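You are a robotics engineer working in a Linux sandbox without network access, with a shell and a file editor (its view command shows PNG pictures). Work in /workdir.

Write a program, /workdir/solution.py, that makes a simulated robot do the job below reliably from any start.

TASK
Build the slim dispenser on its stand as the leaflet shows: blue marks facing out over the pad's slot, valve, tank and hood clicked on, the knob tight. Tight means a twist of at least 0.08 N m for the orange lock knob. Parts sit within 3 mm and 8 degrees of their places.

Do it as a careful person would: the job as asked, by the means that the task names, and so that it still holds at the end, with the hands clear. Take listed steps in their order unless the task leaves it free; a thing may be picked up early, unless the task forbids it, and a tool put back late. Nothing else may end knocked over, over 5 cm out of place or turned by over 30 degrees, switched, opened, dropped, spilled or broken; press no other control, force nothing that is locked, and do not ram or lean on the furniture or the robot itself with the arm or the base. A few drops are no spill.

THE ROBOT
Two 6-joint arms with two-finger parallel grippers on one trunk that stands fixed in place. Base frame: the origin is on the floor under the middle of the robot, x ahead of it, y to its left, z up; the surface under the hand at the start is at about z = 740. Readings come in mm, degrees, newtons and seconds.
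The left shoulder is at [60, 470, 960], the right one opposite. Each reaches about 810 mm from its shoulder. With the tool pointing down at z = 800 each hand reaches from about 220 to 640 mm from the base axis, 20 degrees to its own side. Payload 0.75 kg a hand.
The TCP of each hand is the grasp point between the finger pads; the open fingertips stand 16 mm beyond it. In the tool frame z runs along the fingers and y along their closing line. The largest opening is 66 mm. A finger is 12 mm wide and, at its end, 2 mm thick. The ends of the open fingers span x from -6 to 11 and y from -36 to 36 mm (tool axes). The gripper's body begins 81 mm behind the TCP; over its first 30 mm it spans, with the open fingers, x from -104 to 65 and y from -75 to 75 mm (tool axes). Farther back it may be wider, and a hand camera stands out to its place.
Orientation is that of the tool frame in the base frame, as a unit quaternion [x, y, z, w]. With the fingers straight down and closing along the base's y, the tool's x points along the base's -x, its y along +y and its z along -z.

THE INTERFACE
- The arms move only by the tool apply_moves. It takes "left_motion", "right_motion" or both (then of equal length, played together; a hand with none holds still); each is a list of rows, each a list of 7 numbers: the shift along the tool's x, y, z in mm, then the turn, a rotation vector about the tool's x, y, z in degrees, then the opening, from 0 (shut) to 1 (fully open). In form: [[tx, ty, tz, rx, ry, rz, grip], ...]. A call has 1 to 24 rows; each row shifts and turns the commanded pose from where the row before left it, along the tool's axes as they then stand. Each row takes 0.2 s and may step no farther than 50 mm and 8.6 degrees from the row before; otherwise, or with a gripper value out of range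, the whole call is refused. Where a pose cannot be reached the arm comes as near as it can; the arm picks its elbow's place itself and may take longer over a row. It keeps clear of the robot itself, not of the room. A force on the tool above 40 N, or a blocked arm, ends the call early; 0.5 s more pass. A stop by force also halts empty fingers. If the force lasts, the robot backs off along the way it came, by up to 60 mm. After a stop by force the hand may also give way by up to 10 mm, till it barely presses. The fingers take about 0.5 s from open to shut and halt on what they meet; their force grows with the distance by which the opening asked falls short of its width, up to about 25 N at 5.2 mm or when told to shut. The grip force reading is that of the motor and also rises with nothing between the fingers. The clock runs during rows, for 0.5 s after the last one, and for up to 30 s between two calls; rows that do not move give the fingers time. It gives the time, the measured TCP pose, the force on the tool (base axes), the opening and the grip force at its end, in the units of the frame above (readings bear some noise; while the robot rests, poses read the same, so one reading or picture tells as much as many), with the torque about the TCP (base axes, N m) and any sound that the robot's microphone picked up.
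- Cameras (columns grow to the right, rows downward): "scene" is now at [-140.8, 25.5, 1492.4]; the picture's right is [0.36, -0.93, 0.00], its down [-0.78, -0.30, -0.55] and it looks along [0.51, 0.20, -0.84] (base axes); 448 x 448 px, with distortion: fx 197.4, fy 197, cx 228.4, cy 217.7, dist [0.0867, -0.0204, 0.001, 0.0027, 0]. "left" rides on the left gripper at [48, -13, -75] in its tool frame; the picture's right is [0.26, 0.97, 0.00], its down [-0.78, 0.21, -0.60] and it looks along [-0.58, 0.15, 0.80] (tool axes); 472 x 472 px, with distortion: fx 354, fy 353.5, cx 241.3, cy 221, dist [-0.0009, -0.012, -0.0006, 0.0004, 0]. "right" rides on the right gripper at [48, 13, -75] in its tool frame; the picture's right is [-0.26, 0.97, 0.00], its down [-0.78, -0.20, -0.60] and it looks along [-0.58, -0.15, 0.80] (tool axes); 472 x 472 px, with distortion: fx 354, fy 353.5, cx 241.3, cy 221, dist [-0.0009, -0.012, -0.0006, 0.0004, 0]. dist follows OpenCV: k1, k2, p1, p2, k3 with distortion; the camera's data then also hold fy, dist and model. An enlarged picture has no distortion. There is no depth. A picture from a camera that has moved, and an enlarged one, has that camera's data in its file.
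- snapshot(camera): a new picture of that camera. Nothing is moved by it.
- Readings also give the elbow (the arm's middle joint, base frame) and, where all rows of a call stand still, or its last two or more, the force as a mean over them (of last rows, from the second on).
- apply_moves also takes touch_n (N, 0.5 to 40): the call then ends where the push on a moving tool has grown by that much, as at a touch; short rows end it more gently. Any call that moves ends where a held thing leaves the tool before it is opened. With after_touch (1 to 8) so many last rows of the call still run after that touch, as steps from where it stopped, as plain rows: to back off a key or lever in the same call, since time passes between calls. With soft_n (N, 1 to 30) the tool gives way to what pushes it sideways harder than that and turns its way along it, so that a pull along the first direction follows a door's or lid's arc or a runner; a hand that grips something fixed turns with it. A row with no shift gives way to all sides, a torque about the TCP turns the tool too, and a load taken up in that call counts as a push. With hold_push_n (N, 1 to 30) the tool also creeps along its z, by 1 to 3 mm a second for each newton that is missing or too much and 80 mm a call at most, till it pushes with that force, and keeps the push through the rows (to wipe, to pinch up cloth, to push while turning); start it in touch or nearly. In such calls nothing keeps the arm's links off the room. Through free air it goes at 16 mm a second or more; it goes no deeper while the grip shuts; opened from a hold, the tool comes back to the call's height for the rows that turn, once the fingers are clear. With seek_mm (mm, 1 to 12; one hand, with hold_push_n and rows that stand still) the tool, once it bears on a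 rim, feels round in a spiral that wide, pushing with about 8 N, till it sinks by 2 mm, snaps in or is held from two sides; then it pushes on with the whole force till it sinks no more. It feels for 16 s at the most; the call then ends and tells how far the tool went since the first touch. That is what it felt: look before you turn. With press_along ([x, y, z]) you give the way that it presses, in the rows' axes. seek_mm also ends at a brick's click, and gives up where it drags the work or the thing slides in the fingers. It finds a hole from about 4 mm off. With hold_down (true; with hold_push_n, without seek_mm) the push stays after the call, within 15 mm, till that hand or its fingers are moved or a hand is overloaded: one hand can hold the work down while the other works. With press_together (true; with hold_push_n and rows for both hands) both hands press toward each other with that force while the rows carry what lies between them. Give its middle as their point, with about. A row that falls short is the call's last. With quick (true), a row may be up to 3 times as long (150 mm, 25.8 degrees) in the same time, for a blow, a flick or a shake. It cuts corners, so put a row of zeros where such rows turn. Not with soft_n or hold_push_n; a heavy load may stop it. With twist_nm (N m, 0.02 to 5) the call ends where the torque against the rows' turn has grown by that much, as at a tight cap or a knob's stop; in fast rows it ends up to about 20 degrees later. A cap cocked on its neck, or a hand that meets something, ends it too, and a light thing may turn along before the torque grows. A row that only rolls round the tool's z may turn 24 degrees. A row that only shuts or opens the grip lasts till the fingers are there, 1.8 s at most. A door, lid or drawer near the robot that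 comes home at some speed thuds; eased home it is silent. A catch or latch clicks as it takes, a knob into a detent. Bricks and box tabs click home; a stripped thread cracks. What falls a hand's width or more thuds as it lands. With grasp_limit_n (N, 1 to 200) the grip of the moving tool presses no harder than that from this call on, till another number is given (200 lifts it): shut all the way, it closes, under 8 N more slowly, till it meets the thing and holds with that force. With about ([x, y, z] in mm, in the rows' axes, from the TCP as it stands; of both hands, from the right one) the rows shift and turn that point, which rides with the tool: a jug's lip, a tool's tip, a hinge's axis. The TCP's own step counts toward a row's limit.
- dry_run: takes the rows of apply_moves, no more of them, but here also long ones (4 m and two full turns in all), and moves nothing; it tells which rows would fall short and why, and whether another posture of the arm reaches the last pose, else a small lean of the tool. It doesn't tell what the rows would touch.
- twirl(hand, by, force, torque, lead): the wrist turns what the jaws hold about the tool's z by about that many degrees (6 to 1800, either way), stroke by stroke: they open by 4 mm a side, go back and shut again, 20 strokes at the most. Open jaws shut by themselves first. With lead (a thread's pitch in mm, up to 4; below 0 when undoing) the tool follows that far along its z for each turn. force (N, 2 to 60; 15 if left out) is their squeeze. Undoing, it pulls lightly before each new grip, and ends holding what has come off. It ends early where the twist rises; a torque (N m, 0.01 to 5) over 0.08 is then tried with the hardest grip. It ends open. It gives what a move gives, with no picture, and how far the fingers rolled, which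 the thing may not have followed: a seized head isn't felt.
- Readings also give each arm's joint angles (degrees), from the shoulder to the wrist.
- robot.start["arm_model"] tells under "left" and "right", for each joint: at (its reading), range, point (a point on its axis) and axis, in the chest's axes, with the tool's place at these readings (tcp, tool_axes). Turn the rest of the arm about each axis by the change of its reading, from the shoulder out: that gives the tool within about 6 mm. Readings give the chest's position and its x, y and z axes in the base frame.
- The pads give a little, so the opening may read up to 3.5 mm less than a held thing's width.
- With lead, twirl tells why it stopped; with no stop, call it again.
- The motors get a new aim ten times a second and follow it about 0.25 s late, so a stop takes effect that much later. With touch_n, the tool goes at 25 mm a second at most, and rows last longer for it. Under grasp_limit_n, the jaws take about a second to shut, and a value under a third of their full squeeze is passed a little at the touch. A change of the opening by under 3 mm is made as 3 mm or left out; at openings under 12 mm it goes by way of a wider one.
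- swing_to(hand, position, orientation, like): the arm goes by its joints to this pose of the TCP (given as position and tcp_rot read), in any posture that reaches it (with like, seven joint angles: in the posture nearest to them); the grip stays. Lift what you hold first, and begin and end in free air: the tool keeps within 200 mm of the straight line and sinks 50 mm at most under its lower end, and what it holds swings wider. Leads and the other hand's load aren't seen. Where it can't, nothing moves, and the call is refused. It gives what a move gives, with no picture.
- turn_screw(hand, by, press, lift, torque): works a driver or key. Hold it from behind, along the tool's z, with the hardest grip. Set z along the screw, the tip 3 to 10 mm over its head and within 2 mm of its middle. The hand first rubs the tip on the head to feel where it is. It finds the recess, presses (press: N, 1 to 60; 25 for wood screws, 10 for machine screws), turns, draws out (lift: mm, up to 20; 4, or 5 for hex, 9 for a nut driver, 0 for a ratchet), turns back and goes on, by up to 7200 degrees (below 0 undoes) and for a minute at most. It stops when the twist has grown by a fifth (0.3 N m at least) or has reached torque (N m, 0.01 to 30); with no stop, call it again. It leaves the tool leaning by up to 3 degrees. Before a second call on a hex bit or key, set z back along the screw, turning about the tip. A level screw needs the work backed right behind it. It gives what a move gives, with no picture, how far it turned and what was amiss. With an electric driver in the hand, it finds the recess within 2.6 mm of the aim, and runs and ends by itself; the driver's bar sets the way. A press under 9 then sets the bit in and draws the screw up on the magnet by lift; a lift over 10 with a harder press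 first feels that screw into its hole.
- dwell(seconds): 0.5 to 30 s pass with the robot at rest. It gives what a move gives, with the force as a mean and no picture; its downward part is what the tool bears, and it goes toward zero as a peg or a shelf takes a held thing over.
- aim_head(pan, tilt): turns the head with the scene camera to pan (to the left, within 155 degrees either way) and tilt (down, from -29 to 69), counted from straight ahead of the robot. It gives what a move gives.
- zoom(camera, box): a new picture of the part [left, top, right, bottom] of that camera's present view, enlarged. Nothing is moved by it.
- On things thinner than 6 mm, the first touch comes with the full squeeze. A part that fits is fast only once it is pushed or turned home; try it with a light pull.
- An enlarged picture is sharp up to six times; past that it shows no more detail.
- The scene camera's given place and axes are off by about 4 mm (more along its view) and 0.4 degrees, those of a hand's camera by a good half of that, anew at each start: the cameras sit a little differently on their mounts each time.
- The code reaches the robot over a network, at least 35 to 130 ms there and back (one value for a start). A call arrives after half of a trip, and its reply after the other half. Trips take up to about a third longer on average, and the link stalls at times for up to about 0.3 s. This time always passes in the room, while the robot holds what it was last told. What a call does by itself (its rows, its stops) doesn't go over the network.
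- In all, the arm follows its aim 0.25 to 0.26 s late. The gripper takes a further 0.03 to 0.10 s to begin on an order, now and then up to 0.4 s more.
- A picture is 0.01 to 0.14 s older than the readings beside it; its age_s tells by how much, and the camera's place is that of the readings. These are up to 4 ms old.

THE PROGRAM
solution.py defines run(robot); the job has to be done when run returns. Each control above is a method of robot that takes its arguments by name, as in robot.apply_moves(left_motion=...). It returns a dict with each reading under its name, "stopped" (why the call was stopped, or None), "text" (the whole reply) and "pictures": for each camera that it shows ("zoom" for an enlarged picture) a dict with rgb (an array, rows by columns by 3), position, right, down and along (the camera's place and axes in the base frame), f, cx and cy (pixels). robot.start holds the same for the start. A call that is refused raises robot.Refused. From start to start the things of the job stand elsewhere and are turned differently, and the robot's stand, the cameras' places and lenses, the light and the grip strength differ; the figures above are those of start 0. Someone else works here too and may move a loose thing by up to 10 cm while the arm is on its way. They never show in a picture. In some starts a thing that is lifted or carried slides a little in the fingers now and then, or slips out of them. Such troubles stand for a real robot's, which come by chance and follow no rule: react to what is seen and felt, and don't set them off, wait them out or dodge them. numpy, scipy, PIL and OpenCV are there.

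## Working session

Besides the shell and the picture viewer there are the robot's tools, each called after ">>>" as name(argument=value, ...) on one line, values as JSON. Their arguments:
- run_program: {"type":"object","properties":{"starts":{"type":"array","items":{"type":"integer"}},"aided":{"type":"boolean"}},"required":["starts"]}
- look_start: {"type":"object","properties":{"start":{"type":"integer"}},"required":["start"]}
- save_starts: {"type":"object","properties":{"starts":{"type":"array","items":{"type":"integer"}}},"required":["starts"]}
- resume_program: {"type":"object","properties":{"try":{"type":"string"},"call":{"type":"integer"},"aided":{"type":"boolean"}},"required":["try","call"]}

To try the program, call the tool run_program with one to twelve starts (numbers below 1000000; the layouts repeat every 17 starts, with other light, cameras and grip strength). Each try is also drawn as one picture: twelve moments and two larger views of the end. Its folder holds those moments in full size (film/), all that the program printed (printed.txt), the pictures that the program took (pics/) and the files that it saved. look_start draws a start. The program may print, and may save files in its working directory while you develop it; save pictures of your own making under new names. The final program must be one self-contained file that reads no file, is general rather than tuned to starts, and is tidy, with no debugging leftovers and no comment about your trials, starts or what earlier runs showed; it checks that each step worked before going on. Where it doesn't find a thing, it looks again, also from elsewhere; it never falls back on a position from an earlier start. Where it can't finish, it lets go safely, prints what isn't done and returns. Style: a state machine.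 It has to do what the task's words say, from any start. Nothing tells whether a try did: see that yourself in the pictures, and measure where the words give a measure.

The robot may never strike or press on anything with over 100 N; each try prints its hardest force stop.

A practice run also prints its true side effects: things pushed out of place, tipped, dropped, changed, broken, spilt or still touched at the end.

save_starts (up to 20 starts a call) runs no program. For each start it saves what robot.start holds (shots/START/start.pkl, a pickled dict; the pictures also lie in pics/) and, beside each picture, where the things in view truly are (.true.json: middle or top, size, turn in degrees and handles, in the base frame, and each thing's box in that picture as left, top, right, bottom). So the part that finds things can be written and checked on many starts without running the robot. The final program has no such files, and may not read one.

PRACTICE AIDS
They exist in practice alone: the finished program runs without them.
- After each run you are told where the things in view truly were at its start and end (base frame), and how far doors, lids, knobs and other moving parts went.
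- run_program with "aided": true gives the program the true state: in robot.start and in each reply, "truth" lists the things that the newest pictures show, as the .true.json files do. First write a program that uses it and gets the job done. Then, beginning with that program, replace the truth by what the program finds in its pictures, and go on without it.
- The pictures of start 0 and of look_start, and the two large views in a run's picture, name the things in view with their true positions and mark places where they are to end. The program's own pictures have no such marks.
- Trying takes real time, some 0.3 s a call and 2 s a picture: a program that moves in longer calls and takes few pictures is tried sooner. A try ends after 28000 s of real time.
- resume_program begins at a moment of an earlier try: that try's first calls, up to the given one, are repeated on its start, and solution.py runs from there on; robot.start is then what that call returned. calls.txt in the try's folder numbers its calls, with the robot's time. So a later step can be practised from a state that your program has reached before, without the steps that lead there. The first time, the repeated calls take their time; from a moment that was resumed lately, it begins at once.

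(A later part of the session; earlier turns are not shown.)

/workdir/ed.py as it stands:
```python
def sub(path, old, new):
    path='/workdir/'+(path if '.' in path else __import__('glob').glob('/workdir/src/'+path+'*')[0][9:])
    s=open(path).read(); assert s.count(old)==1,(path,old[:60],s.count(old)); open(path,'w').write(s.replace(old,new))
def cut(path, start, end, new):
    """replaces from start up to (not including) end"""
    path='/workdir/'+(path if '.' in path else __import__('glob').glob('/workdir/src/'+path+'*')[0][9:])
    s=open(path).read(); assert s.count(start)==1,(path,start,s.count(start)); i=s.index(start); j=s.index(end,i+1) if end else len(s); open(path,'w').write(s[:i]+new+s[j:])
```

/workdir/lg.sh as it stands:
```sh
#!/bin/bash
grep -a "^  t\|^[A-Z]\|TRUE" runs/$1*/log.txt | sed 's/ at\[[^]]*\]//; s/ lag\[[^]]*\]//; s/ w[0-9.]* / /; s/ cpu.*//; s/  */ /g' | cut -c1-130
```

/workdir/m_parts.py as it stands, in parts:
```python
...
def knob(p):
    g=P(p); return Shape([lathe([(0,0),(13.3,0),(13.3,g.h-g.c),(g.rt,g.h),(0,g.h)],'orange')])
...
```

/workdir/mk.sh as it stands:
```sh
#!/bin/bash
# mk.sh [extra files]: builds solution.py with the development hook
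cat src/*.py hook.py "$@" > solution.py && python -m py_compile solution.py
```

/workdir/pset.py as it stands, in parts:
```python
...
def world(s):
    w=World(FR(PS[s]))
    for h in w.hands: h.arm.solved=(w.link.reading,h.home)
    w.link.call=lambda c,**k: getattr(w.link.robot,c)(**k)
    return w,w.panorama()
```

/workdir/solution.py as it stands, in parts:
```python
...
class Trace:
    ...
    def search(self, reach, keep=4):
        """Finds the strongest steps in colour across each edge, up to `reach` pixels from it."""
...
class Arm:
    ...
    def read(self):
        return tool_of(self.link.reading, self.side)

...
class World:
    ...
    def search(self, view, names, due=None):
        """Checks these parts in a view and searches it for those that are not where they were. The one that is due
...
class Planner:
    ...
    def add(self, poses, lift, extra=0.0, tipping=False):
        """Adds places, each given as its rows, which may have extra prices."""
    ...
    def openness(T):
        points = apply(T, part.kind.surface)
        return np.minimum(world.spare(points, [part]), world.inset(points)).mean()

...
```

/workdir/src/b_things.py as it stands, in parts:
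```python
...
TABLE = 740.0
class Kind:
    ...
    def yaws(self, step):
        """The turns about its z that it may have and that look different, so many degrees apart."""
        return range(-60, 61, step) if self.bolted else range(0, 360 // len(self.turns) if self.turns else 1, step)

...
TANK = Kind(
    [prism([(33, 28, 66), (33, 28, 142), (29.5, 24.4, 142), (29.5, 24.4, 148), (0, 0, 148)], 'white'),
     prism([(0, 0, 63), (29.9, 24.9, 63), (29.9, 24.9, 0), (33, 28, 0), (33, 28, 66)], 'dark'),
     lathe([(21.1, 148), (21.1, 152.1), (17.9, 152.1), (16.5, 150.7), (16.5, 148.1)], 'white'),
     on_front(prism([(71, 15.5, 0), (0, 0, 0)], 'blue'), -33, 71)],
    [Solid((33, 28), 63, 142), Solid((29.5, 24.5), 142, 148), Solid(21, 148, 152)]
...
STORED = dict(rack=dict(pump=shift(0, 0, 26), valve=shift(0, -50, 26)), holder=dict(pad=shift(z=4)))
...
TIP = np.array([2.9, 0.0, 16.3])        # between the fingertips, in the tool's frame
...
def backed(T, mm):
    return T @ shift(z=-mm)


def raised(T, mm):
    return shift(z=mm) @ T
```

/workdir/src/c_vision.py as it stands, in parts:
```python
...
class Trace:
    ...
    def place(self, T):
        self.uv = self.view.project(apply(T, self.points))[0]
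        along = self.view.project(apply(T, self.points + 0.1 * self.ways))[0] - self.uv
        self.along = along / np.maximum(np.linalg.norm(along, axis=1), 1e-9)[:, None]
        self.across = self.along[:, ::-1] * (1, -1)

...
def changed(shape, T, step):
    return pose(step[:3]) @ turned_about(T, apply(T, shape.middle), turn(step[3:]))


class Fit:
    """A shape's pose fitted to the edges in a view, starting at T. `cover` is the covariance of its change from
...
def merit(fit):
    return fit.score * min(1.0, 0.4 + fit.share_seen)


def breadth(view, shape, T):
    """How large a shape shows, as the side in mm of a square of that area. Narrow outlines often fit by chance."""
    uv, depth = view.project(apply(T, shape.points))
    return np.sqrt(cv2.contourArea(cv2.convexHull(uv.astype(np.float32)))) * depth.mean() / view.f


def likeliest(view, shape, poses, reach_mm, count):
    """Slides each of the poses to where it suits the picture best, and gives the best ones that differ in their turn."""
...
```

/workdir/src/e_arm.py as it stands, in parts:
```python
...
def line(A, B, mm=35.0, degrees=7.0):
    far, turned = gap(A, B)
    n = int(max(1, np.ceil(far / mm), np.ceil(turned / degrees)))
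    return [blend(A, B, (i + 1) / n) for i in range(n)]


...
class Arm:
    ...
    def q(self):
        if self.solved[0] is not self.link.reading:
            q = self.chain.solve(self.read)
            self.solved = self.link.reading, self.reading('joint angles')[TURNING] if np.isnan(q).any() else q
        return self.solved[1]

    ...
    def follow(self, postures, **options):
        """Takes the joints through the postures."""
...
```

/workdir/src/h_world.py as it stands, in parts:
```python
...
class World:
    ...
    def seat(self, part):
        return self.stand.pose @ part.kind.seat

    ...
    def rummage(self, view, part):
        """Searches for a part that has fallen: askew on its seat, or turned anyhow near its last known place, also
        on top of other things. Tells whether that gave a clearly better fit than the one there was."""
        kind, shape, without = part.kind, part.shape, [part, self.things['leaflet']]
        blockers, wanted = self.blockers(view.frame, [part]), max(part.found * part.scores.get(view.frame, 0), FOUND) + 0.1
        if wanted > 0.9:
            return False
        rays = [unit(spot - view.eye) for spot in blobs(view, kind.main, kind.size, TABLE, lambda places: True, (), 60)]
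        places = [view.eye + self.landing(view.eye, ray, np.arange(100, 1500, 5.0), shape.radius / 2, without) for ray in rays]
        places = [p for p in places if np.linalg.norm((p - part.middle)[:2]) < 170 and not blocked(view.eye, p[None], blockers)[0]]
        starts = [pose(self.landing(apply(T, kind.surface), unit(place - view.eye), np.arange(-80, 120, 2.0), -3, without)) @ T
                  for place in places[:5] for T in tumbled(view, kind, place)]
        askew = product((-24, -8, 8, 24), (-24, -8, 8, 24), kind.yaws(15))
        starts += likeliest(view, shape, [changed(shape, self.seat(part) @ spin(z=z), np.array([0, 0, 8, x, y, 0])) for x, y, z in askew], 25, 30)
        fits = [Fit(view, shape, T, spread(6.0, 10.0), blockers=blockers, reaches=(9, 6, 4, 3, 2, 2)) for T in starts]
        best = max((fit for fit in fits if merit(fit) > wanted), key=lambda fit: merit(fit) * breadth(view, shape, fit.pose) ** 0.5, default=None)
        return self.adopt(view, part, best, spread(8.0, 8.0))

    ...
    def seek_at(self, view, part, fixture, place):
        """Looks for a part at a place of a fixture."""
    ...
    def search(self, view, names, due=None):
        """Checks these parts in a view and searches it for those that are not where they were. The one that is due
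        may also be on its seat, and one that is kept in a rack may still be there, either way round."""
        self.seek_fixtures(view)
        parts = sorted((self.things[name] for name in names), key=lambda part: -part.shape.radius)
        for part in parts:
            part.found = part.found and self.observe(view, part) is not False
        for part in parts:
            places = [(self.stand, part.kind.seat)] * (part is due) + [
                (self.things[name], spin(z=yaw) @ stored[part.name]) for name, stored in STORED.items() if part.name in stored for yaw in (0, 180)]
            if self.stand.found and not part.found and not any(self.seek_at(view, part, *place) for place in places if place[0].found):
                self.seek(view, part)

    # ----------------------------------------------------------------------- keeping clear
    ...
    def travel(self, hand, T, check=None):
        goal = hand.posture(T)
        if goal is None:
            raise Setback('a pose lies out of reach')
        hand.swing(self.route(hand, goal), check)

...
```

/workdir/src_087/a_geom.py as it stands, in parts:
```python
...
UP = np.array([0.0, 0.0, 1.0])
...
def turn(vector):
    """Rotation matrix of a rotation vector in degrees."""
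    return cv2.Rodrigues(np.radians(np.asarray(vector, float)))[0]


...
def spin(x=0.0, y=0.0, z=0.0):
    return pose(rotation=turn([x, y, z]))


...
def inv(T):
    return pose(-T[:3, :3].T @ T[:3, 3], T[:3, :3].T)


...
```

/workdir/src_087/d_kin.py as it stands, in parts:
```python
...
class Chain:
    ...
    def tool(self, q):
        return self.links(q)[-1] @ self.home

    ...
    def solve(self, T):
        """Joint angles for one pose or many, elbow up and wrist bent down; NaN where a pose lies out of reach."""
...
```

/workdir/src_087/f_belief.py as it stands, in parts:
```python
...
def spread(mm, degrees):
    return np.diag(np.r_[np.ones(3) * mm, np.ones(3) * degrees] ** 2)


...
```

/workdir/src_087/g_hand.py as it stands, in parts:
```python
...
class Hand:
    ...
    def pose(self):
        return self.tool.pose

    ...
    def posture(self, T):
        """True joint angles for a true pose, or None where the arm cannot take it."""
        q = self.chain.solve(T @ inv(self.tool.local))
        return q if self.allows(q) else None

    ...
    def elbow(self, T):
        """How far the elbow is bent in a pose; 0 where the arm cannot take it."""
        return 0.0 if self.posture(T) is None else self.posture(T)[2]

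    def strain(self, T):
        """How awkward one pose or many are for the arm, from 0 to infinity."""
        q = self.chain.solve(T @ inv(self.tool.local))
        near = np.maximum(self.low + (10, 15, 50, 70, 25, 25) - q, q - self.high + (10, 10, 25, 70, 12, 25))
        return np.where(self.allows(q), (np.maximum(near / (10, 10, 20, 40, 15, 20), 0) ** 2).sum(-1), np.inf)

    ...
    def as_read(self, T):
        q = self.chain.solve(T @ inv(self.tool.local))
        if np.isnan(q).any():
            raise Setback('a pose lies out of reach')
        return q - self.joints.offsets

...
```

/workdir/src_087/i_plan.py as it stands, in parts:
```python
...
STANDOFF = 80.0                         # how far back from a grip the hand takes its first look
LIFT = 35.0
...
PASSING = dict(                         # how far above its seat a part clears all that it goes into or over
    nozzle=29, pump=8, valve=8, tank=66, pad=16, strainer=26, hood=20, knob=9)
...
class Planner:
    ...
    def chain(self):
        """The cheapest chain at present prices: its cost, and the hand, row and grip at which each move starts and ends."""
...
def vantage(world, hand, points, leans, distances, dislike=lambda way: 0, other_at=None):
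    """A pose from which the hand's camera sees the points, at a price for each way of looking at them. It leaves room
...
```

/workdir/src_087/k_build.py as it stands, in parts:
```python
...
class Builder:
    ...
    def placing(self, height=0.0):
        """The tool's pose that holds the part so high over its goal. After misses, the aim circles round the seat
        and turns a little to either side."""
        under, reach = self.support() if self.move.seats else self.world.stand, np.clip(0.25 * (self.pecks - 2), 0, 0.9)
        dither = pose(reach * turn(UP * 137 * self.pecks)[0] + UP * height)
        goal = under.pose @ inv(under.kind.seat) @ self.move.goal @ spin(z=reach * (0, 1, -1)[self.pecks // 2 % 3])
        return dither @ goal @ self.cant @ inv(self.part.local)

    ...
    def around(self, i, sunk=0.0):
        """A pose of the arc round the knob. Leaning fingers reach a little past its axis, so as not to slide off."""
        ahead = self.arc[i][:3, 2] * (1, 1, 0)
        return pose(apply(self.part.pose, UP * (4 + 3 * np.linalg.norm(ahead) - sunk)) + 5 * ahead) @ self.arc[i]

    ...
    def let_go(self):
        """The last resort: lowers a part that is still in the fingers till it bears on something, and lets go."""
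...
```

```bash
cd /workdir; awk '/^ALIGN tank/{f=1} f{print} /^APPROACH pad/{exit}' runs/088_start179/log.txt | grep -av "stand s=\|None stand" | sed 's/ at\[[^]]*\]//; s/ lag\[[^]]*\]//; s/ w[0-9.]* / /; s/ cpu.*//; s/ inhand.*//; s/ d=\[[^]]*\]//; s/  */ /g' | cut -c1-110 | grep -a -B1 -A9 "^INSERT" | head -120
```

```text
 t300 r1 F[ 2. 2.4 -1.2] 
INSERT tank [ 0.8 11.6 1.6] 1
 t301 r1 F[ 1.9 2. -0.4] 
 t301 r1 F[ 2. 2.2 -0.7] 
 t302 r1 F[ 1.8 2.7 -0.4] 
 t303 r1 F[2.3 1.5 0.6] 
 t304 r1 F[3.3 2.7 2.6] 
 t305 r4 F[ 0.7 -0.6 6.4] 
 TRUE body(472, 36, 861, 1, -91)
 98 True tank s=0.70 p=1.00 v=0.56 seat[2. 1.3 9.2] [ 1.9 -0.7 -1.1]
 99 True tank s=0.70 p=1.00 v=0.55 seat[2.2 1.5 9.2] [ 1.9 -0.8 -1.3]
--
 t315 r1 F[ 1.1 1.2 -0.3] 
INSERT tank [ 0.6 12.9 0.7] 1
 t316 r1 F[0.8 1.3 1.2] 
 t317 r1 F[ 0.6 0.1 -0.3] 
 t318 r1 F[2.3 0.7 3.5] 
 t318 r1 F[1.9 1. 1.4] 
 t319 r1 F[3. 0.1 6.1] 
 t320 r4 F[ 0.4 -2. 7.8] 
 TRUE body(474, 36, 861, 1, -91)
 107 True tank s=0.71 p=1.00 v=0.56 seat[1.5 0.5 8. ] [ 0.9 -0.1 -1.2]
 108 True tank s=0.71 p=1.00 v=0.56 seat[1.5 0.5 8. ] [ 0.9 -0.2 -1.4]
--
 t327 r1 F[ 3.5 3.5 -2.4] 
INSERT tank [ 0.5 13. 1.1] 1
 t328 r1 F[ 4.2 2.7 -1.8] 
 t329 r1 F[3.9 2.8 0.3] 
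 t330 r1 F[ 3.1 1.8 -0.1] 
 t330 r1 F[ 2.4 2.7 -0.3] 
 t332 r4 F[0.1 0. 7.1] 
 TRUE body(474, 35, 861, 0, -91)
 114 True tank s=0.71 p=1.00 v=0.56 seat[1.5 1.6 8.5] [ 2. -0.1 -1.1]
 115 True tank s=0.70 p=1.00 v=0.55 seat[1.6 1.7 8.5] [ 2. -0.1 -1.4]
 116 True tank s=0.57 p=0.96 v=0.99 seat[0.3 1.8 8.3] [ 2.2 0.2 -0.4]
--
 t341 r1 F[-1.2 -1.2 -2.1] 
INSERT tank [ 0.8 13.4 0.5] 1
 t342 r1 F[ 3.2 2.2 -0.7] 
 t342 r1 F[4.4 1.4 2.7] 
 t343 r1 F[3. 2.4 2.9] 
 t344 r1 F[1.3 2.5 3. ] 
 t345 r4 F[-1. -1.2 6. ] 
 TRUE body(472, 37, 861, 1, -90)
 123 True tank s=0.71 p=1.00 v=0.55 seat[-0.8 0.5 8.1] [0.6 0. 0.6]
 124 True tank s=0.70 p=1.00 v=0.55 seat[-0.7 0.5 8.1] [ 0.6 -0. 0.5]
 125 True tank s=0.68 p=0.94 v=1.00 seat[-1. 1.2 8.6] [1. 0.1 0.5]
--
 t381 r1 F[-4.1 -2.5 -1.8] 
INSERT tank [ 0.3 13.5 1.3] 1
 t382 r1 F[-4.6 -3.3 -1.8] 
 t383 r1 F[-4.1 -3.5 -0.2] 
 t384 r1 F[-2.2 -0.4 -1.4] 
 t384 r1 F[-2. -2.1 -1.9] 
 t385 r1 F[-2.5 -2.2 -1.5] 
 t386 r1 F[-0.8 -2. -2. ] 
 t387 r1 F[-1.2 -1.8 -2.8] 
 t388 r4 F[ 0.6 -0.8 5.9] 
 TRUE body(472, 41, 858, 1, -92)
--
 t391 r4 F[-1.7 -1.7 -3.2] 
INSERT tank [1. 6.1 2.2] 1
 t392 r1 F[ 0.1 0.2 -0.9] 
 t392 r1 F[2.6 1.2 0.2] 
 t393 r1 F[2.4 1.1 2.8] 
 t394 r1 F[3.1 1.7 2.8] 
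 t395 r1 F[3.6 4. 2.3] 
 t396 r1 F[4.8 4.6 1.4] 
 t397 r4 F[-1.5 -1.1 6.8] 
 143 True tank s=0.71 p=1.00 v=0.55 seat[0.5 1.6 6.5] [-0.5 0.6 -2.2]
 144 True tank s=0.71 p=1.00 v=0.55 seat[0.6 1.7 6.5] [-0.5 0.6 -2.3]
--
 151 True tank s=0.81 p=1.00 v=1.00 seat[ 0.2 0.5 13.2] [ 0.2 0.1 -1.1]
INSERT tank [ 0.6 13.2 1.1] 1
 t406 r1 F[ 2.5 3. -1.4] 
 t407 r1 F[ 3.4 2.1 -0.4] 
 t408 r1 F[ 3.1 2.9 -0.5] 
 t408 r1 F[ 3.1 3.5 -0.9] 
 t409 r1 F[2.7 1.7 1. ] 
 t410 r1 F[2.9 2.2 2.6] 
 t411 r1 F[2.7 1.6 3.2] 
 t412 r1 F[2.2 1.4 3.5] 
 t412 r1 F[2.1 2.4 3.9] 
```

```bash
cd /workdir && sed -n 60,200p src/g_hand.py
```

```text
        return np.where(self.allows(q), (np.maximum(near / (10, 10, 20, 40, 15, 20), 0) ** 2).sum(-1), np.inf)

    def at(self, q):
        return self.chain.tool(q) @ self.tool.local

    def skeleton(self, q):
        """Shoulder, elbow and wrist."""
        moves = self.chain.links(q)
        return np.array([apply(moves[i], self.chain.points[i]) for i in (1, 2, 4)])

    def spheres(self, q):
        """Centres and radii of balls that enclose the arm and its gripper."""
        shoulder, elbow, wrist = self.skeleton(q)
        gripper = apply(self.at(q), [(0, 40, -100), (0, -40, -100), (-65, 0, -120), (35, 0, -100), (0, 0, -45), (0, 0, -5)])
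        centres = np.r_[np.linspace(shoulder, elbow, 6), np.linspace(elbow, wrist, 7)[1:], gripper]
        return centres, np.r_[np.full(12, 45.0), 52, 52, 58, 48, 55, 38]

    def blockers(self, own_view):
        fingers = [(finger_shape(self.width), self.pose)]
        if own_view:
            return fingers
        joints = self.skeleton(self.q)
        limbs = [(LIMB_SHAPE, pose(a, align(UP, b - a))) for a, b in zip(joints, joints[1:])]
        return fingers + [(BODY_SHAPE, self.pose)] + limbs

    def load(self):
        """Points all over the held part, in the tool's frame. One that is not seen where it was may have swung down
        about the fingertips, as far as to hang from them."""
        if not self.held:
            return np.zeros((0, 3))
        points = apply(self.held.local, self.held.kind.surface)
        if not self.held.misses:
            return points
        lies, down = points.mean(0) - TIP, -self.pose[2, :3]
        swing = wrap(heading(down[[2, 0]]) - heading(lies[[2, 0]]))
        return np.concatenate([(points - TIP) @ turn([0, share * swing, 0]).T + TIP for share in np.linspace(0, 1, 5)])

    def pinches(self, T):
        """Whether the held part, lying so, would touch both fingers."""
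        points = gripper_points(self.width)[0]
        room = np.min([solid.distance(inv(self.pose) @ T, points) for solid in self.held.kind.solids], axis=0)
        return room[points[:, 1] > 0].min() + room[points[:, 1] < 0].min() < 3

    def drift(self):
        """Lets go of what was known about the flex, by as much as the arm has moved."""
        mm, degrees = gap(self.drifted_at, self.arm.read)
        if mm + degrees > 0.3:
            kept = np.exp(-(mm / 200 + degrees / 40) ** 2 / 2 - 0.002 - mm / 3000)
            self.tool.fade(kept)
            self.tool.belief.cover[self.tool.slot, self.tool.slot] += (1 - kept ** 2) * FLEX
            self.tool.local, self.drifted_at = blend(np.eye(4), self.tool.local, kept), self.arm.read

    def as_read(self, T):
        q = self.chain.solve(T @ inv(self.tool.local))
        if np.isnan(q).any():
            raise Setback('a pose lies out of reach')
        return q - self.joints.offsets

    @property
    def empty(self):
        return self.arm.width < 0.8

    @property
    def slipped(self):
        return self.held is not None and (self.empty or self.arm.width < self.held_width - 2.5)

    def checked(self, trouble):
        if self.slipped:
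            raise Setback('the %s slipped' % self.held.name)
        if trouble:
            raise Setback('the %s arm was stopped: %s' % (self.side, trouble))

    def follow(self, poses):
        self.checked(self.arm.follow([self.as_read(T) for T in poses]))

    def glide(self, T, mm=12.0):
        """A straight move."""
        self.follow(line(self.pose, T, mm, mm / 3))

    def creep(self, T, point=TIP, mm=4.0):
        """A short move that brings a point of the tool to where the pose has it."""
        self.checked(self.arm.creep(point, -self.miss(T, point), mm))
        self.landed, self.veer = self.pose, np.zeros(3)

    def steer(self, T, point=TIP):
        """Creeps to a pose, or glides where the tool also has to turn."""
        if gap(self.pose, T)[1] > 1.2:
            self.glide(T, 6)
        else:
            self.creep(T, point)

    def descend(self, T, point, rim=0.0):
        """Lets a point of the tool down to where a pose has it, or till it gets no further. The steps are short round
        the height of the rim; below that the tool is guided, and only large errors to the side are steered against."""
        self.arm.touching, owed, step = True, 0.0, 0.0
        for _ in range(20 + int(self.miss(T, point)[2] / 5)):
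            miss = self.miss(T, point)
            if miss[2] < -1.5 or owed > (2 if miss[2] < rim + 1 else step + 1):
                break
            step, aside = np.clip(abs(miss[2] - rim) - 1.5, 1.5, np.clip(miss[2] + 1, 1.5, 5)), miss * (1, 1, 0)
            if miss[2] < rim - 1:
                aside = beyond(aside, 1.3)
            self.creep(pose(-aside - UP * step) @ self.pose, point)
            owed = max(0.8 * owed + step - (miss[2] - self.miss(T, point)[2]) - 0.15 * step, 0)

    def bear(self, forces, enough=lambda: False):
        """Pushes down with one force after the other, as long as the tool stays on what it bears on. Where it strays
        from the place that it crept to, the next push works against that."""
        start = self.pose
        for force in forces:
            astray = beyond(self.miss(self.landed) * (1, 1, 0), 1.5)
            self.veer += astray
            self.checked(self.arm.push(-UP * force, -astray - self.veer))
            if enough() or gap(start, self.pose)[0] > 9 or np.linalg.norm(self.miss(self.landed)[:2]) > 7:
                break

    def withdraw(self, rise=0.0):
        """Lifts the tool by so many mm and backs it off along its z, as far as the arm can without stretching out."""
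        start = raised(self.pose, rise)
        end = next((T for T in (backed(start, mm) for mm in (60, 45, 30, 15)) if self.elbow(T) > np.clip(self.q[2] - 5, 1, 34)), start)
        self.follow([T for T in line(self.pose, start, 5) + line(start, end, 12) if np.isfinite(self.chain.solve(T @ inv(self.tool.local))).all()])
        self.arm.touching = False

    def miss(self, T, point=TIP):
        """From where a pose has a point of the tool to where it is."""
        return apply(self.pose, point) - apply(T, point)

    def twist_about(self, point):
        """The torque on the tool about the upright through a point, in N m."""
        return self.arm.reading('moment')[2] + np.cross(self.pose[:3, 3] - point, self.arm.force)[2] / 1000

    def swing(self, route, check=None):
        """A move through the postures of a route, in short pieces where there is something to check on the way."""
        stops = [self.arm.q] + [q - self.joints.offsets for q in route]
        postures = [q for a, b in zip(stops, stops[1:]) for q in self.arm.sweep(a, b, 22.0 if self.held else 35.0)]
        while check and len(postures) > 7:
            self.checked(self.arm.follow(postures[:5]))
            postures = postures[5:]
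            check()
        self.checked(self.arm.follow(postures))
```

```bash
cd /workdir && cat > tidy.py <<'EOF'
import ast,re,collections
s=open('solution.py').read(); t=ast.parse(s)
words=collections.Counter(re.findall(r'[A-Za-z_]\w*',re.sub(r'""".*?"""|#.*?\n','',s,flags=re.S)))
defs=set()
for n in ast.walk(t):
    if isinstance(n,(ast.FunctionDef,ast.ClassDef)): defs.add(n.name)
    if isinstance(n,ast.Name) and isinstance(n.ctx,ast.Store): defs.add(n.id)
    if isinstance(n,ast.Attribute) and isinstance(n.ctx,ast.Store): defs.add(n.attr)
    if isinstance(n,ast.alias): defs.add(n.asname or n.name)
    if isinstance(n,ast.arg): defs.add(n.arg)
print('once:',[d for d in defs if words[d]<2])
for f in ast.walk(t):
    if isinstance(f,ast.FunctionDef):
        loads={n.id for n in ast.walk(f) if isinstance(n,ast.Name) and isinstance(n.ctx,ast.Load)}
        un=[n.id for n in ast.walk(f) if isinstance(n,ast.Name) and isinstance(n.ctx,ast.Store) and n.id not in loads and n.id!='_']+[a.arg for a in f.args.args if a.arg not in loads and a.arg!='self']
        if un: print(f.name,un)
print('lines',s.count('\n'),'longest',sorted(map(len,s.split('\n')))[-5:], 'over 140:',sum(len(l)>140 for l in s.split('\n')))
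for i,l in enumerate(s.split('\n')):
    if re.search(r'open\(|truth|print\(|pickle|\btrial|\bstart \d|debug|TODO|sleep|earlier run',l): print(i+1,l[:150])
EOF
cat src/*.py > solution.py; python tidy.py; sed -n 1,30p solution.py
```

```text
once: []
lines 2679 longest [142, 146, 146, 147, 147] over 140: 5
2129         print('Not fitted: %s; %s.' % (', '.join(self.todo), self.trouble) if self.todo else 'The dispenser is built.')
from functools import lru_cache
from itertools import groupby, product, takewhile

import cv2
import numpy as np
from scipy.spatial.transform import Rotation

# --------------------------------------------------------------------------- poses

UP = np.array([0.0, 0.0, 1.0])


def unit(v):
    v = np.asarray(v, float)
    return v / max(np.linalg.norm(v), 1e-12)


def turn(vector):
    """Rotation matrix of a rotation vector in degrees."""
    return cv2.Rodrigues(np.radians(np.asarray(vector, float)))[0]


def turns_about(axis, degrees):
    """Rotation matrices about one axis for an array of angles."""
    K, a = np.cross(np.eye(3), axis), np.radians(degrees)[..., None, None]
    return np.eye(3) + np.sin(a) * K + (1 - np.cos(a)) * (K @ K)


def turn_of(matrix):
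    """Rotation vector in degrees of a rotation matrix or pose."""
```

```bash
cd /workdir && awk 'length>132{print FILENAME":"FNR": "$0}' src/*.py; cat src/i_plan.py | sed -n 1,140p
```

```text
src/c_vision.py:339:     turns = [spin(z=137.5 * i) @ spin(y=np.degrees(np.arccos((i + 0.5) / 24 - 1))) @ spin(z=z) for i in range(48) for z in kind.yaws(30)]
src/g_hand.py:179:         end = next((T for T in (backed(start, mm) for mm in (60, 45, 30, 15)) if self.elbow(T) > np.clip(self.q[2] - 5, 1, 34)), start)
src/g_hand.py:180:         self.follow([T for T in line(self.pose, start, 5) + line(start, end, 12) if np.isfinite(self.chain.solve(T @ inv(self.tool.local))).all()])
src/h_world.py:114:         other = max((Fit(view, thing.shape, T, spread(1.5, 3.0), blockers=blockers, reaches=(14, 10, 6, 4, 2, 2)) for T in starts), key=merit)
src/h_world.py:237:         starts += likeliest(view, shape, [changed(shape, self.seat(part) @ spin(z=z), np.array([0, 0, 8, x, y, 0])) for x, y, z in askew], 25, 30)
src/h_world.py:239:         best = max((fit for fit in fits if merit(fit) > wanted), key=lambda fit: merit(fit) * breadth(view, shape, fit.pose) ** 0.5, default=None)
src/h_world.py:304:                 (self.things[name], spin(z=yaw) @ stored[part.name]) for name, stored in STORED.items() if part.name in stored for yaw in (0, 180)]
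src/h_world.py:305:             if self.stand.found and not part.found and not any(self.seek_at(view, part, *place) for place in places if place[0].found):
src/h_world.py:355:             lifted = [hand.posture(pose(inward * back + UP * up) @ T) for up in (40, 90, 150, 230, 300) for back in (0, 0.4 * up, up)]
src/i_plan.py:120:         usable &= tools[..., 2, :3] @ TIP + tools[..., 2, 3] - 5 * abs(tools[..., 2, 0]) + [grip.leeway for grip in self.grips] > TABLE
src/i_plan.py:124:             prices[i][usable] = base[usable] + hand.strain(T) + hand.strain(backed(T, STANDOFF)) / 2 + hand.strain(raised(T, lift)) / 2
src/i_plan.py:262:     best = steps[0][1] * len(options) // np.sum(planner.places == 0) if steps else np.argmax([openness(end) for _, _, end in options])
src/k_build.py:17: CANTS = [pose((2.2 * x, 2.2 * y, 0), turn((-4.6 * y, 3.8 * x, 0))) for x, y in product((-1, 1), repeat=2)]     # a corner down and out
src/k_build.py:269:         world.travel(hand, self.placing(PASSING[part.name] + 30 if move.seats else LIFT), self.inspect if part.kind is TANK else None)
src/k_build.py:292:         return vantage(self.world, self.world.other(hand), joint, (30, 45, 58), (170, 230, 300, 380), dislike, hand.posture(self.placing()))
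src/k_build.py:489:             if hand.arm.follow([hand.as_read(self.around(i, (i - first) / (stops[-1] - first))) for i in range(start + 1, end + 1)]):


# --------------------------------------------------------------------------- choosing hands, grips and places

STANDOFF = 80.0                         # how far back from a grip the hand takes its first look
LIFT = 35.0
PLAYS = (18, 9)                         # by how much the jaws open wider than a part, as a rule and in a tight spot
LEANS = (15, 25, 35, 45, 55, 70, 90, 110, 125, 135, 145, 155)           # of the tool against a part's z
SPARE_LEANS = (50, 62, 80, 100, 118, 130)
REGRIP = 4.0                            # the price of putting a part down and taking it anew
HOLDS = dict(                           # the width between the fingers, and from where to where along the part's z
    nozzle=(24, 29, 40), pump=(28, 13, 36), valve=(22, 8, 19), tank=(56, 112, 142), pad=(46, 38, 61),
    strainer=(40.6, 26, 37), hood=(56, 4, 24), knob=(26.6, 0.5, 14))
PASSING = dict(                         # how far above its seat a part clears all that it goes into or over
    nozzle=29, pump=8, valve=8, tank=66, pad=16, strainer=26, hood=20, knob=9)


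class Grip:
    """The tool's pose in a part's frame. With leeway, the part may be let go that many mm over the table."""

    def __init__(self, T, width, cost=0.0, play=PLAYS[0], leeway=0):
        self.pose, self.width, self.cost, self.leeway, self.opening = T, width, cost, leeway, min(width + play, WIDEST)


@lru_cache
def grips(name):
    """The grips on a part, leaving out those that its symmetry repeats. The tank is as broad as the jaws open, so
    lying flat it is taken by the step under its neck or by the wall at its open end. Where the hood's sides are out
    of reach, its stud will do, and a pad that stands on its edge is taken by its faces."""
    kind, (width, low, high) = PARTS[name], HOLDS[name]
    found = []
    for lean in (0, 180, *np.outer(LEANS + SPARE_LEANS * (kind is not TANK), (1, -1)).flat):
        sine, cosine = np.sin(np.radians(lean)), np.cos(np.radians(lean))
        z = (low + high) / 2 - max((high - low) / 2 - 1.3 - 5 * abs(sine), 0) * np.clip(2 * cosine, -1, 1)
        found.append(Grip(leaning((2 * sine, 0, z), 0, lean), width, float(abs(lean) in SPARE_LEANS)))
        if kind is TANK and abs(lean) <= 70:
            found.append(Grip(leaning((0, -8 * sine, 143 + abs(lean) / 12), 90, lean), 59, 1.0))
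        if kind is TANK and abs(lean) >= 125:
            found += [Grip(leaning((x, 16 * sine, 14 * cosine ** 2 + 2), 90, lean), 3, 1.0) for x in (-31.5, 31.5)]
        if kind is PAD and 45 <= abs(lean) <= 135:
            found.append(Grip(leaning((0, -8 * sine, 40), 90, lean), 13.8, 1.0))
        if kind is HOOD and abs(lean) >= 110:
            found.append(Grip(leaning((2 * sine, 0, 11), 0, lean), width, 2.0))
        if kind is HOOD and lean in (25, 35, 45, 55):
            found += [Grip(spin(z=a) @ leaning((4 * sine, 0, 25.3 + 5 * sine), 0, lean), 6, 5.0) for a in range(0, 180, 20)]
    if kind is TANK:
        found += [Grip(leaning((0, -15 * np.sign(lean), 143 + abs(lean) / 12), 90, lean), 59, 2.0)
                  for lean in np.outer((45, 55, 70, 79), (1, -1)).flat]
    if kind.turns == (0,):
        found += [Grip(spin(z=180) @ grip.pose, grip.width, grip.cost) for grip in found]
    return [grip for grip in found if min(
        solid.distance(np.eye(4), apply(grip.pose, gripper_points(grip.opening)[0])).min() for solid in kind.solids) > 0.3]


def alike(kind, T, rolls=(0,)):
    """The poses that look the same as T, as far as they can be gripped."""
    turns = kind.turns or heading(-T[2]) + (np.arange(0, 360, 15) if abs(T[2, 2]) > 0.95 else np.add.outer((0, 180), rolls).ravel())
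    return np.array([T @ spin(z=a) for a in turns])


def rise(world, part):
    """How far a part is lifted before it may go sideways."""
    off_seat = part.middle - apply(world.stand.pose @ part.kind.seat, part.shape.middle)
    return max(LIFT, PASSING[part.name] + 20 - off_seat[2]) if np.hypot(off_seat[0], off_seat[1]) < 20 else LIFT


class Move:
    """A hand takes a part with a grip and brings it to a goal, which is its seat or a place on the table; or it
    shoves the part with its fingers shut, along a path that is given in the part's frame."""

    def __init__(self, cost, part, hand, grip, goal=None, seats=False, path=()):
        self.cost, self.part, self.hand, self.grip, self.goal, self.seats = cost, part, hand, grip, goal, seats
        self.start, self.path = part.pose, path


class Planner:
    """Finds the cheapest chain of moves that brings a part to its seat, by way of the table where need be.

    Place 0 is where the part is, place 1 its seat and the others lie on the table. Each place has a row for each of
    the poses that look alike there, and `prices` holds what it costs a hand to be at a row with a grip. The part
    tips out of the rows that are marked in `tipping`, so it is never taken from those. The prices are varied after
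    setbacks, so that another way gets its turn. With `shun`, the first move has to end on the table and well away
    from that point; with `anywhere`, no more has to follow. With `starts`, the part is taken to be at whichever of
    those poses suits best."""

    def __init__(self, world, part, setbacks=0, without=(), shun=None, anywhere=False, starts=()):
        self.world, self.part, self.without, self.shun, self.anywhere = world, part, [part, *without], shun, anywhere
        self.ample, self.grips = 20 if starts else 8, grips(part.name)
        holder = next((hand for hand in world.hands if hand.held is part), None)
        if holder:
            facing = spin(z=0 if part.kind.turns else heading(part.local[1, :3]) - 90)
            self.grips = self.grips + [Grip(inv(part.local @ facing), holder.held_width + 1.5, leeway=3)]
        self.whims = np.random.default_rng(setbacks).random((2, 1, len(self.grips))) * min(0.7 * max(setbacks - 1, 0), 3)
        self.rows, self.places, self.tipping = np.zeros((0, 4, 4)), np.zeros(0, int), np.zeros(0, bool)
        self.prices, self.checked, self.plays = np.zeros((2, 0, len(self.grips)), np.float32), set(), {}
        here = [[part.pose @ facing]] if holder else [alike(part.kind, T, (0, -12, 12, -24, 24)) for T in starts or [part.pose]]
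        self.add(np.concatenate(here)[None], rise(world, part))
        self.add(alike(part.kind, world.stand.pose @ part.kind.seat)[None], PASSING[part.name] + 20)
        if holder:
            self.prices[:, 0] = np.inf
            self.prices[world.hands.index(holder), 0, -1] = 0
            self.checked.add((world.hands.index(holder), 0, len(self.grips) - 1))

    def add(self, poses, lift, extra=0.0, tipping=False):
        """Adds places, each given as its rows, which may have extra prices."""
        rows, first = poses.reshape(-1, 4, 4), self.places[-1] + 1 if len(self.places) else 0
        prices = np.concatenate([self.awkwardness(some, lift) for some in np.array_split(rows, len(rows) // 500 + 1)], 1)
        prices += self.whims + np.broadcast_to(extra + 2.0 * tipping, poses.shape[:2]).reshape(-1, 1)
        self.tipping = np.r_[self.tipping, np.broadcast_to(tipping, poses.shape[:2]).ravel()]
        self.places = np.r_[self.places, first + np.repeat(np.arange(len(poses)), poses.shape[1])]
        self.rows, self.prices = np.r_[self.rows, rows], np.concatenate([self.prices, prices], 1)

    def awkwardness(self, rows, lift):
        """The price of each hand at each of these rows with each grip, whatever else is on the table."""
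        tools = rows[:, None] @ np.array([grip.pose for grip in self.grips])
        lean = np.degrees(np.arccos(np.clip(-tools[..., 2, 2], -1, 1))) * np.where(tools[..., 2, 0] < 0.01, 1, -1)
        base = (np.minimum(abs(lean - 25), abs(lean + 25) + 20) / 40) ** 2 + [grip.cost for grip in self.grips]
        base += (tools[..., 2, 1] / 0.3) ** 2
        usable = (abs(lean) < 75) & (abs(tools[..., 2, 1]) < 0.45)
        usable &= tools[..., 2, :3] @ TIP + tools[..., 2, 3] - 5 * abs(tools[..., 2, 0]) + [grip.leeway for grip in self.grips] > TABLE
        usable[usable] = (tools[usable][:, 2, :3] @ BODY_SHAPE.points.T).min(-1) + tools[usable][:, 2, 3] > TABLE + 8
        prices, T = np.full((2, *base.shape), np.inf, np.float32), tools[usable]
        for i, hand in enumerate(self.world.hands):
            prices[i][usable] = base[usable] + hand.strain(T) + hand.strain(backed(T, STANDOFF)) / 2 + hand.strain(raised(T, lift)) / 2
        return prices

    def add_table(self):
        world, kind = self.world, self.part.kind
        spots = apply(world.stand.pose, list(product(range(-200, 161, 30), range(-300, 401, 35), [2])))
        spots = spots[np.minimum(world.inset(spots), world.spare(spots, self.without)) > 25]
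        box = np.array(list(product(*np.linspace(kind.shape.low, kind.shape.high, 3).T)))
        for rests in kind.steady:
            span = 360 if abs(rests[0][2, 2]) < 0.99 else 360 // len(kind.turns) if kind.turns else 1
            turned = np.array([np.concatenate([alike(kind, spin(z=yaw) @ T) for T in rests]) for yaw in range(0, span, 15)])
            outline = spots[:, None, None] + np.array([apply(T, box) * (1, 1, 0) for T in turned[:, 0]])
            room = np.minimum(world.inset(outline) + 10, world.spare(outline, self.without)).min(-1)
            poses = np.array([shift(x, y, TABLE) for x, y, _ in spots])[:, None, None] @ turned
            tipping = np.arange(turned.shape[1]) * len(rests) >= turned.shape[1]
            brink = np.maximum(60 + 1.5 * apply(rests[0], box)[:, 2].max() - world.inset(spots), 0) / 100
            detour = np.linalg.norm(spots - self.part.middle, axis=1) + np.linalg.norm(spots - world.stand.middle, axis=1)
```

```bash
cd /workdir && cat > e1.py <<'EOF'
from ed import *
sub('a', 'from functools import lru_cache\n', '''"""Builds the slim dispenser on its stand: nozzle, pump, valve, tank, pad, strainer, hood and knob, in this order.

Every thing has a shape, which is fitted to the edges and colours in the cameras' pictures. One belief holds the poses
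of the things and the errors of the arms and cameras, so a part is steered by what is seen of it and of its seat.
Builder, at the end of the file, is the state machine. For each part it goes through

    survey, take_stock (scout), plan, approach (shove), grasp, lift, carry, align (hook), insert (click), release, verify

and by way of set_down where the part has to be taken anew, of press where it is not home, and of wind, run_down and
tighten for the knob. Any setback leads to recover, and too many of them to let_go. Lengths are in mm, angles in degrees.
"""
from functools import lru_cache
''')
sub('c', '''    turns = [spin(z=137.5 * i) @ spin(y=np.degrees(np.arccos((i + 0.5) / 24 - 1))) @ spin(z=z) for i in range(48) for z in kind.yaws(30)]
''', '''    tilts = [spin(z=137.5 * i) @ spin(y=np.degrees(np.arccos((i + 0.5) / 24 - 1))) for i in range(48)]
    turns = [tilt @ spin(z=z) for tilt in tilts for z in kind.yaws(30)]
''')
sub('g', '''        start = raised(self.pose, rise)
        end = next((T for T in (backed(start, mm) for mm in (60, 45, 30, 15)) if self.elbow(T) > np.clip(self.q[2] - 5, 1, 34)), start)
        self.follow([T for T in line(self.pose, start, 5) + line(start, end, 12) if np.isfinite(self.chain.solve(T @ inv(self.tool.local))).all()])
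''', '''        start, bent = raised(self.pose, rise), np.clip(self.q[2] - 5, 1, 34)
        end = next((T for T in (backed(start, mm) for mm in (60, 45, 30, 15)) if self.elbow(T) > bent), start)
        way = line(self.pose, start, 5) + line(start, end, 12)
        self.follow([T for T in way if np.isfinite(self.chain.solve(T @ inv(self.tool.local))).all()])
''')
sub('h', '''        other = max((Fit(view, thing.shape, T, spread(1.5, 3.0), blockers=blockers, reaches=(14, 10, 6, 4, 2, 2)) for T in starts), key=merit)
''', '''        fits = [Fit(view, thing.shape, T, spread(1.5, 3.0), blockers=blockers, reaches=(14, 10, 6, 4, 2, 2)) for T in starts]
        other = max(fits, key=merit)
''')
sub('h', '''        askew = product((-24, -8, 8, 24), (-24, -8, 8, 24), kind.yaws(15))
        starts += likeliest(view, shape, [changed(shape, self.seat(part) @ spin(z=z), np.array([0, 0, 8, x, y, 0])) for x, y, z in askew], 25, 30)
''', '''        askew = [changed(shape, self.seat(part) @ spin(z=z), np.array([0, 0, 8, x, y, 0]))
                 for x, y, z in product((-24, -8, 8, 24), (-24, -8, 8, 24), kind.yaws(15))]
        starts += likeliest(view, shape, askew, 25, 30)
''')
sub('h', '''        best = max((fit for fit in fits if merit(fit) > wanted), key=lambda fit: merit(fit) * breadth(view, shape, fit.pose) ** 0.5, default=None)
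''', '''        fits = [fit for fit in fits if merit(fit) > wanted]
        best = max(fits, key=lambda fit: merit(fit) * breadth(view, shape, fit.pose) ** 0.5, default=None)
''')
sub('h', '''            places = [(self.stand, part.kind.seat)] * (part is due) + [
                (self.things[name], spin(z=yaw) @ stored[part.name]) for name, stored in STORED.items() if part.name in stored for yaw in (0, 180)]
            if self.stand.found and not part.found and not any(self.seek_at(view, part, *place) for place in places if place[0].found):
''', '''            places = [(self.stand, part.kind.seat)] * (part is due) + [
                (self.things[name], spin(z=yaw) @ stored[part.name])
                for name, stored in STORED.items() if part.name in stored and self.things[name].found for yaw in (0, 180)]
            if self.stand.found and not part.found and not any(self.seek_at(view, part, *place) for place in places):
''')
sub('h', '''            lifted = [hand.posture(pose(inward * back + UP * up) @ T) for up in (40, 90, 150, 230, 300) for back in (0, 0.4 * up, up)]
''', '''            lifted = [hand.posture(pose(inward * back + UP * up) @ T)
                      for up in (40, 90, 150, 230, 300) for back in (0, 0.4 * up, up)]
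''')
sub('i', '''        usable &= tools[..., 2, :3] @ TIP + tools[..., 2, 3] - 5 * abs(tools[..., 2, 0]) + [grip.leeway for grip in self.grips] > TABLE
''', '''        tips = tools[..., 2, :3] @ TIP + tools[..., 2, 3] - 5 * abs(tools[..., 2, 0])
        usable &= tips + [grip.leeway for grip in self.grips] > TABLE
''')
sub('i', '''            prices[i][usable] = base[usable] + hand.strain(T) + hand.strain(backed(T, STANDOFF)) / 2 + hand.strain(raised(T, lift)) / 2
''', '''            before, after = hand.strain(backed(T, STANDOFF)), hand.strain(raised(T, lift))
            prices[i][usable] = base[usable] + hand.strain(T) + before / 2 + after / 2
''')
sub('k', '''CANTS = [pose((2.2 * x, 2.2 * y, 0), turn((-4.6 * y, 3.8 * x, 0))) for x, y in product((-1, 1), repeat=2)]     # a corner down and out
''', '''CANTS = [                               # ways to hold the hood with one corner down and out
    pose((2.2 * x, 2.2 * y, 0), turn((-4.6 * y, 3.8 * x, 0))) for x, y in product((-1, 1), repeat=2)]
''')
sub('k', '''        world.travel(hand, self.placing(PASSING[part.name] + 30 if move.seats else LIFT), self.inspect if part.kind is TANK else None)
''', '''        height = PASSING[part.name] + 30 if move.seats else LIFT
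        world.travel(hand, self.placing(height), self.inspect if part.kind is TANK else None)
''')
sub('k', '''        return vantage(self.world, self.world.other(hand), joint, (30, 45, 58), (170, 230, 300, 380), dislike, hand.posture(self.placing()))
''', '''        helper = self.world.other(hand)
        return vantage(self.world, helper, joint, (30, 45, 58), (170, 230, 300, 380), dislike, hand.posture(self.placing()))
''')
sub('k', '''            if hand.arm.follow([hand.as_read(self.around(i, (i - first) / (stops[-1] - first))) for i in range(start + 1, end + 1)]):
''', '''            way = [self.around(i, (i - first) / (stops[-1] - first)) for i in range(start + 1, end + 1)]
            if hand.arm.follow([hand.as_read(T) for T in way]):
''')
EOF
python e1.py; sed -n 245,275p src/i_plan.py
```

```text
        hand, path = None, []
        for run_up, aside, lean, one in product((18, 7), (0, -30, 30, -60, 60, -90, 90), (0, 20, 40, -15), world.hands):
            if len(path) < len(swings) - 2:
                longer = track(one, [tip - run_up * way] + [apply(M, tip) for M in swings], aside, lean)
                hand, path = (one, longer) if len(longer) > len(path) else (hand, path)
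        yield from ((hand, path[:n + 2], swings[n] @ part.pose) for n in range(2, len(path) - 1))


def best_shove(world, part, setbacks):
    """The shove after which a part is easiest to bring to its seat, or else the one that gets it most into the open."""
    def openness(T):
        points = apply(T, part.kind.surface)
        return np.minimum(world.spare(points, [part]), world.inset(points)).mean()

    options = list(shoves(world, part))
    if not options:
        return None
    planner = Planner(world, part, setbacks, starts=[end for _, _, end in options])
    cost, steps = planner.best()
    best = steps[0][1] * len(options) // np.sum(planner.places == 0) if steps else np.argmax([openness(end) for _, _, end in options])
    hand, path, end = options[best]
    if not steps and openness(end) < openness(part.pose) + 3:
        return None
    return Move(cost, part, hand, Grip(inv(part.pose) @ path[0], 30), path=inv(part.pose) @ path)


def cheapest(options, surcharge):
    """The best of the pairs of price and option, once a costly surcharge is added to those that could still win."""
    best = np.inf, None
    for cost, option in sorted(options, key=lambda pair: pair[0]):
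        if cost >= best[0] - 0.1:
```

```bash
cd /workdir && cat > e1.py <<'EOF'
from ed import *
sub('i', '''    best = steps[0][1] * len(options) // np.sum(planner.places == 0) if steps else np.argmax([openness(end) for _, _, end in options])
    hand, path, end = options[best]
''', '''    if steps:
        hand, path, end = options[steps[0][1] * len(options) // np.sum(planner.places == 0)]
    else:
        hand, path, end = max(options, key=lambda option: openness(option[2]))
''')
EOF
python e1.py; cat src/*.py > solution.py; python -m py_compile solution.py; python tidy.py; python -c "import solution"; rm -rf src_089; cp -r src src_089; df -h /workdir | tail -1
```

```text
once: []
lines 2705 longest [132, 132, 132, 132, 132] over 140: 0
2152         print('Not fitted: %s; %s.' % (', '.join(self.todo), self.trouble) if self.todo else 'The dispenser is built.')
/dev/vda        252G   24G   58G  30% /
```

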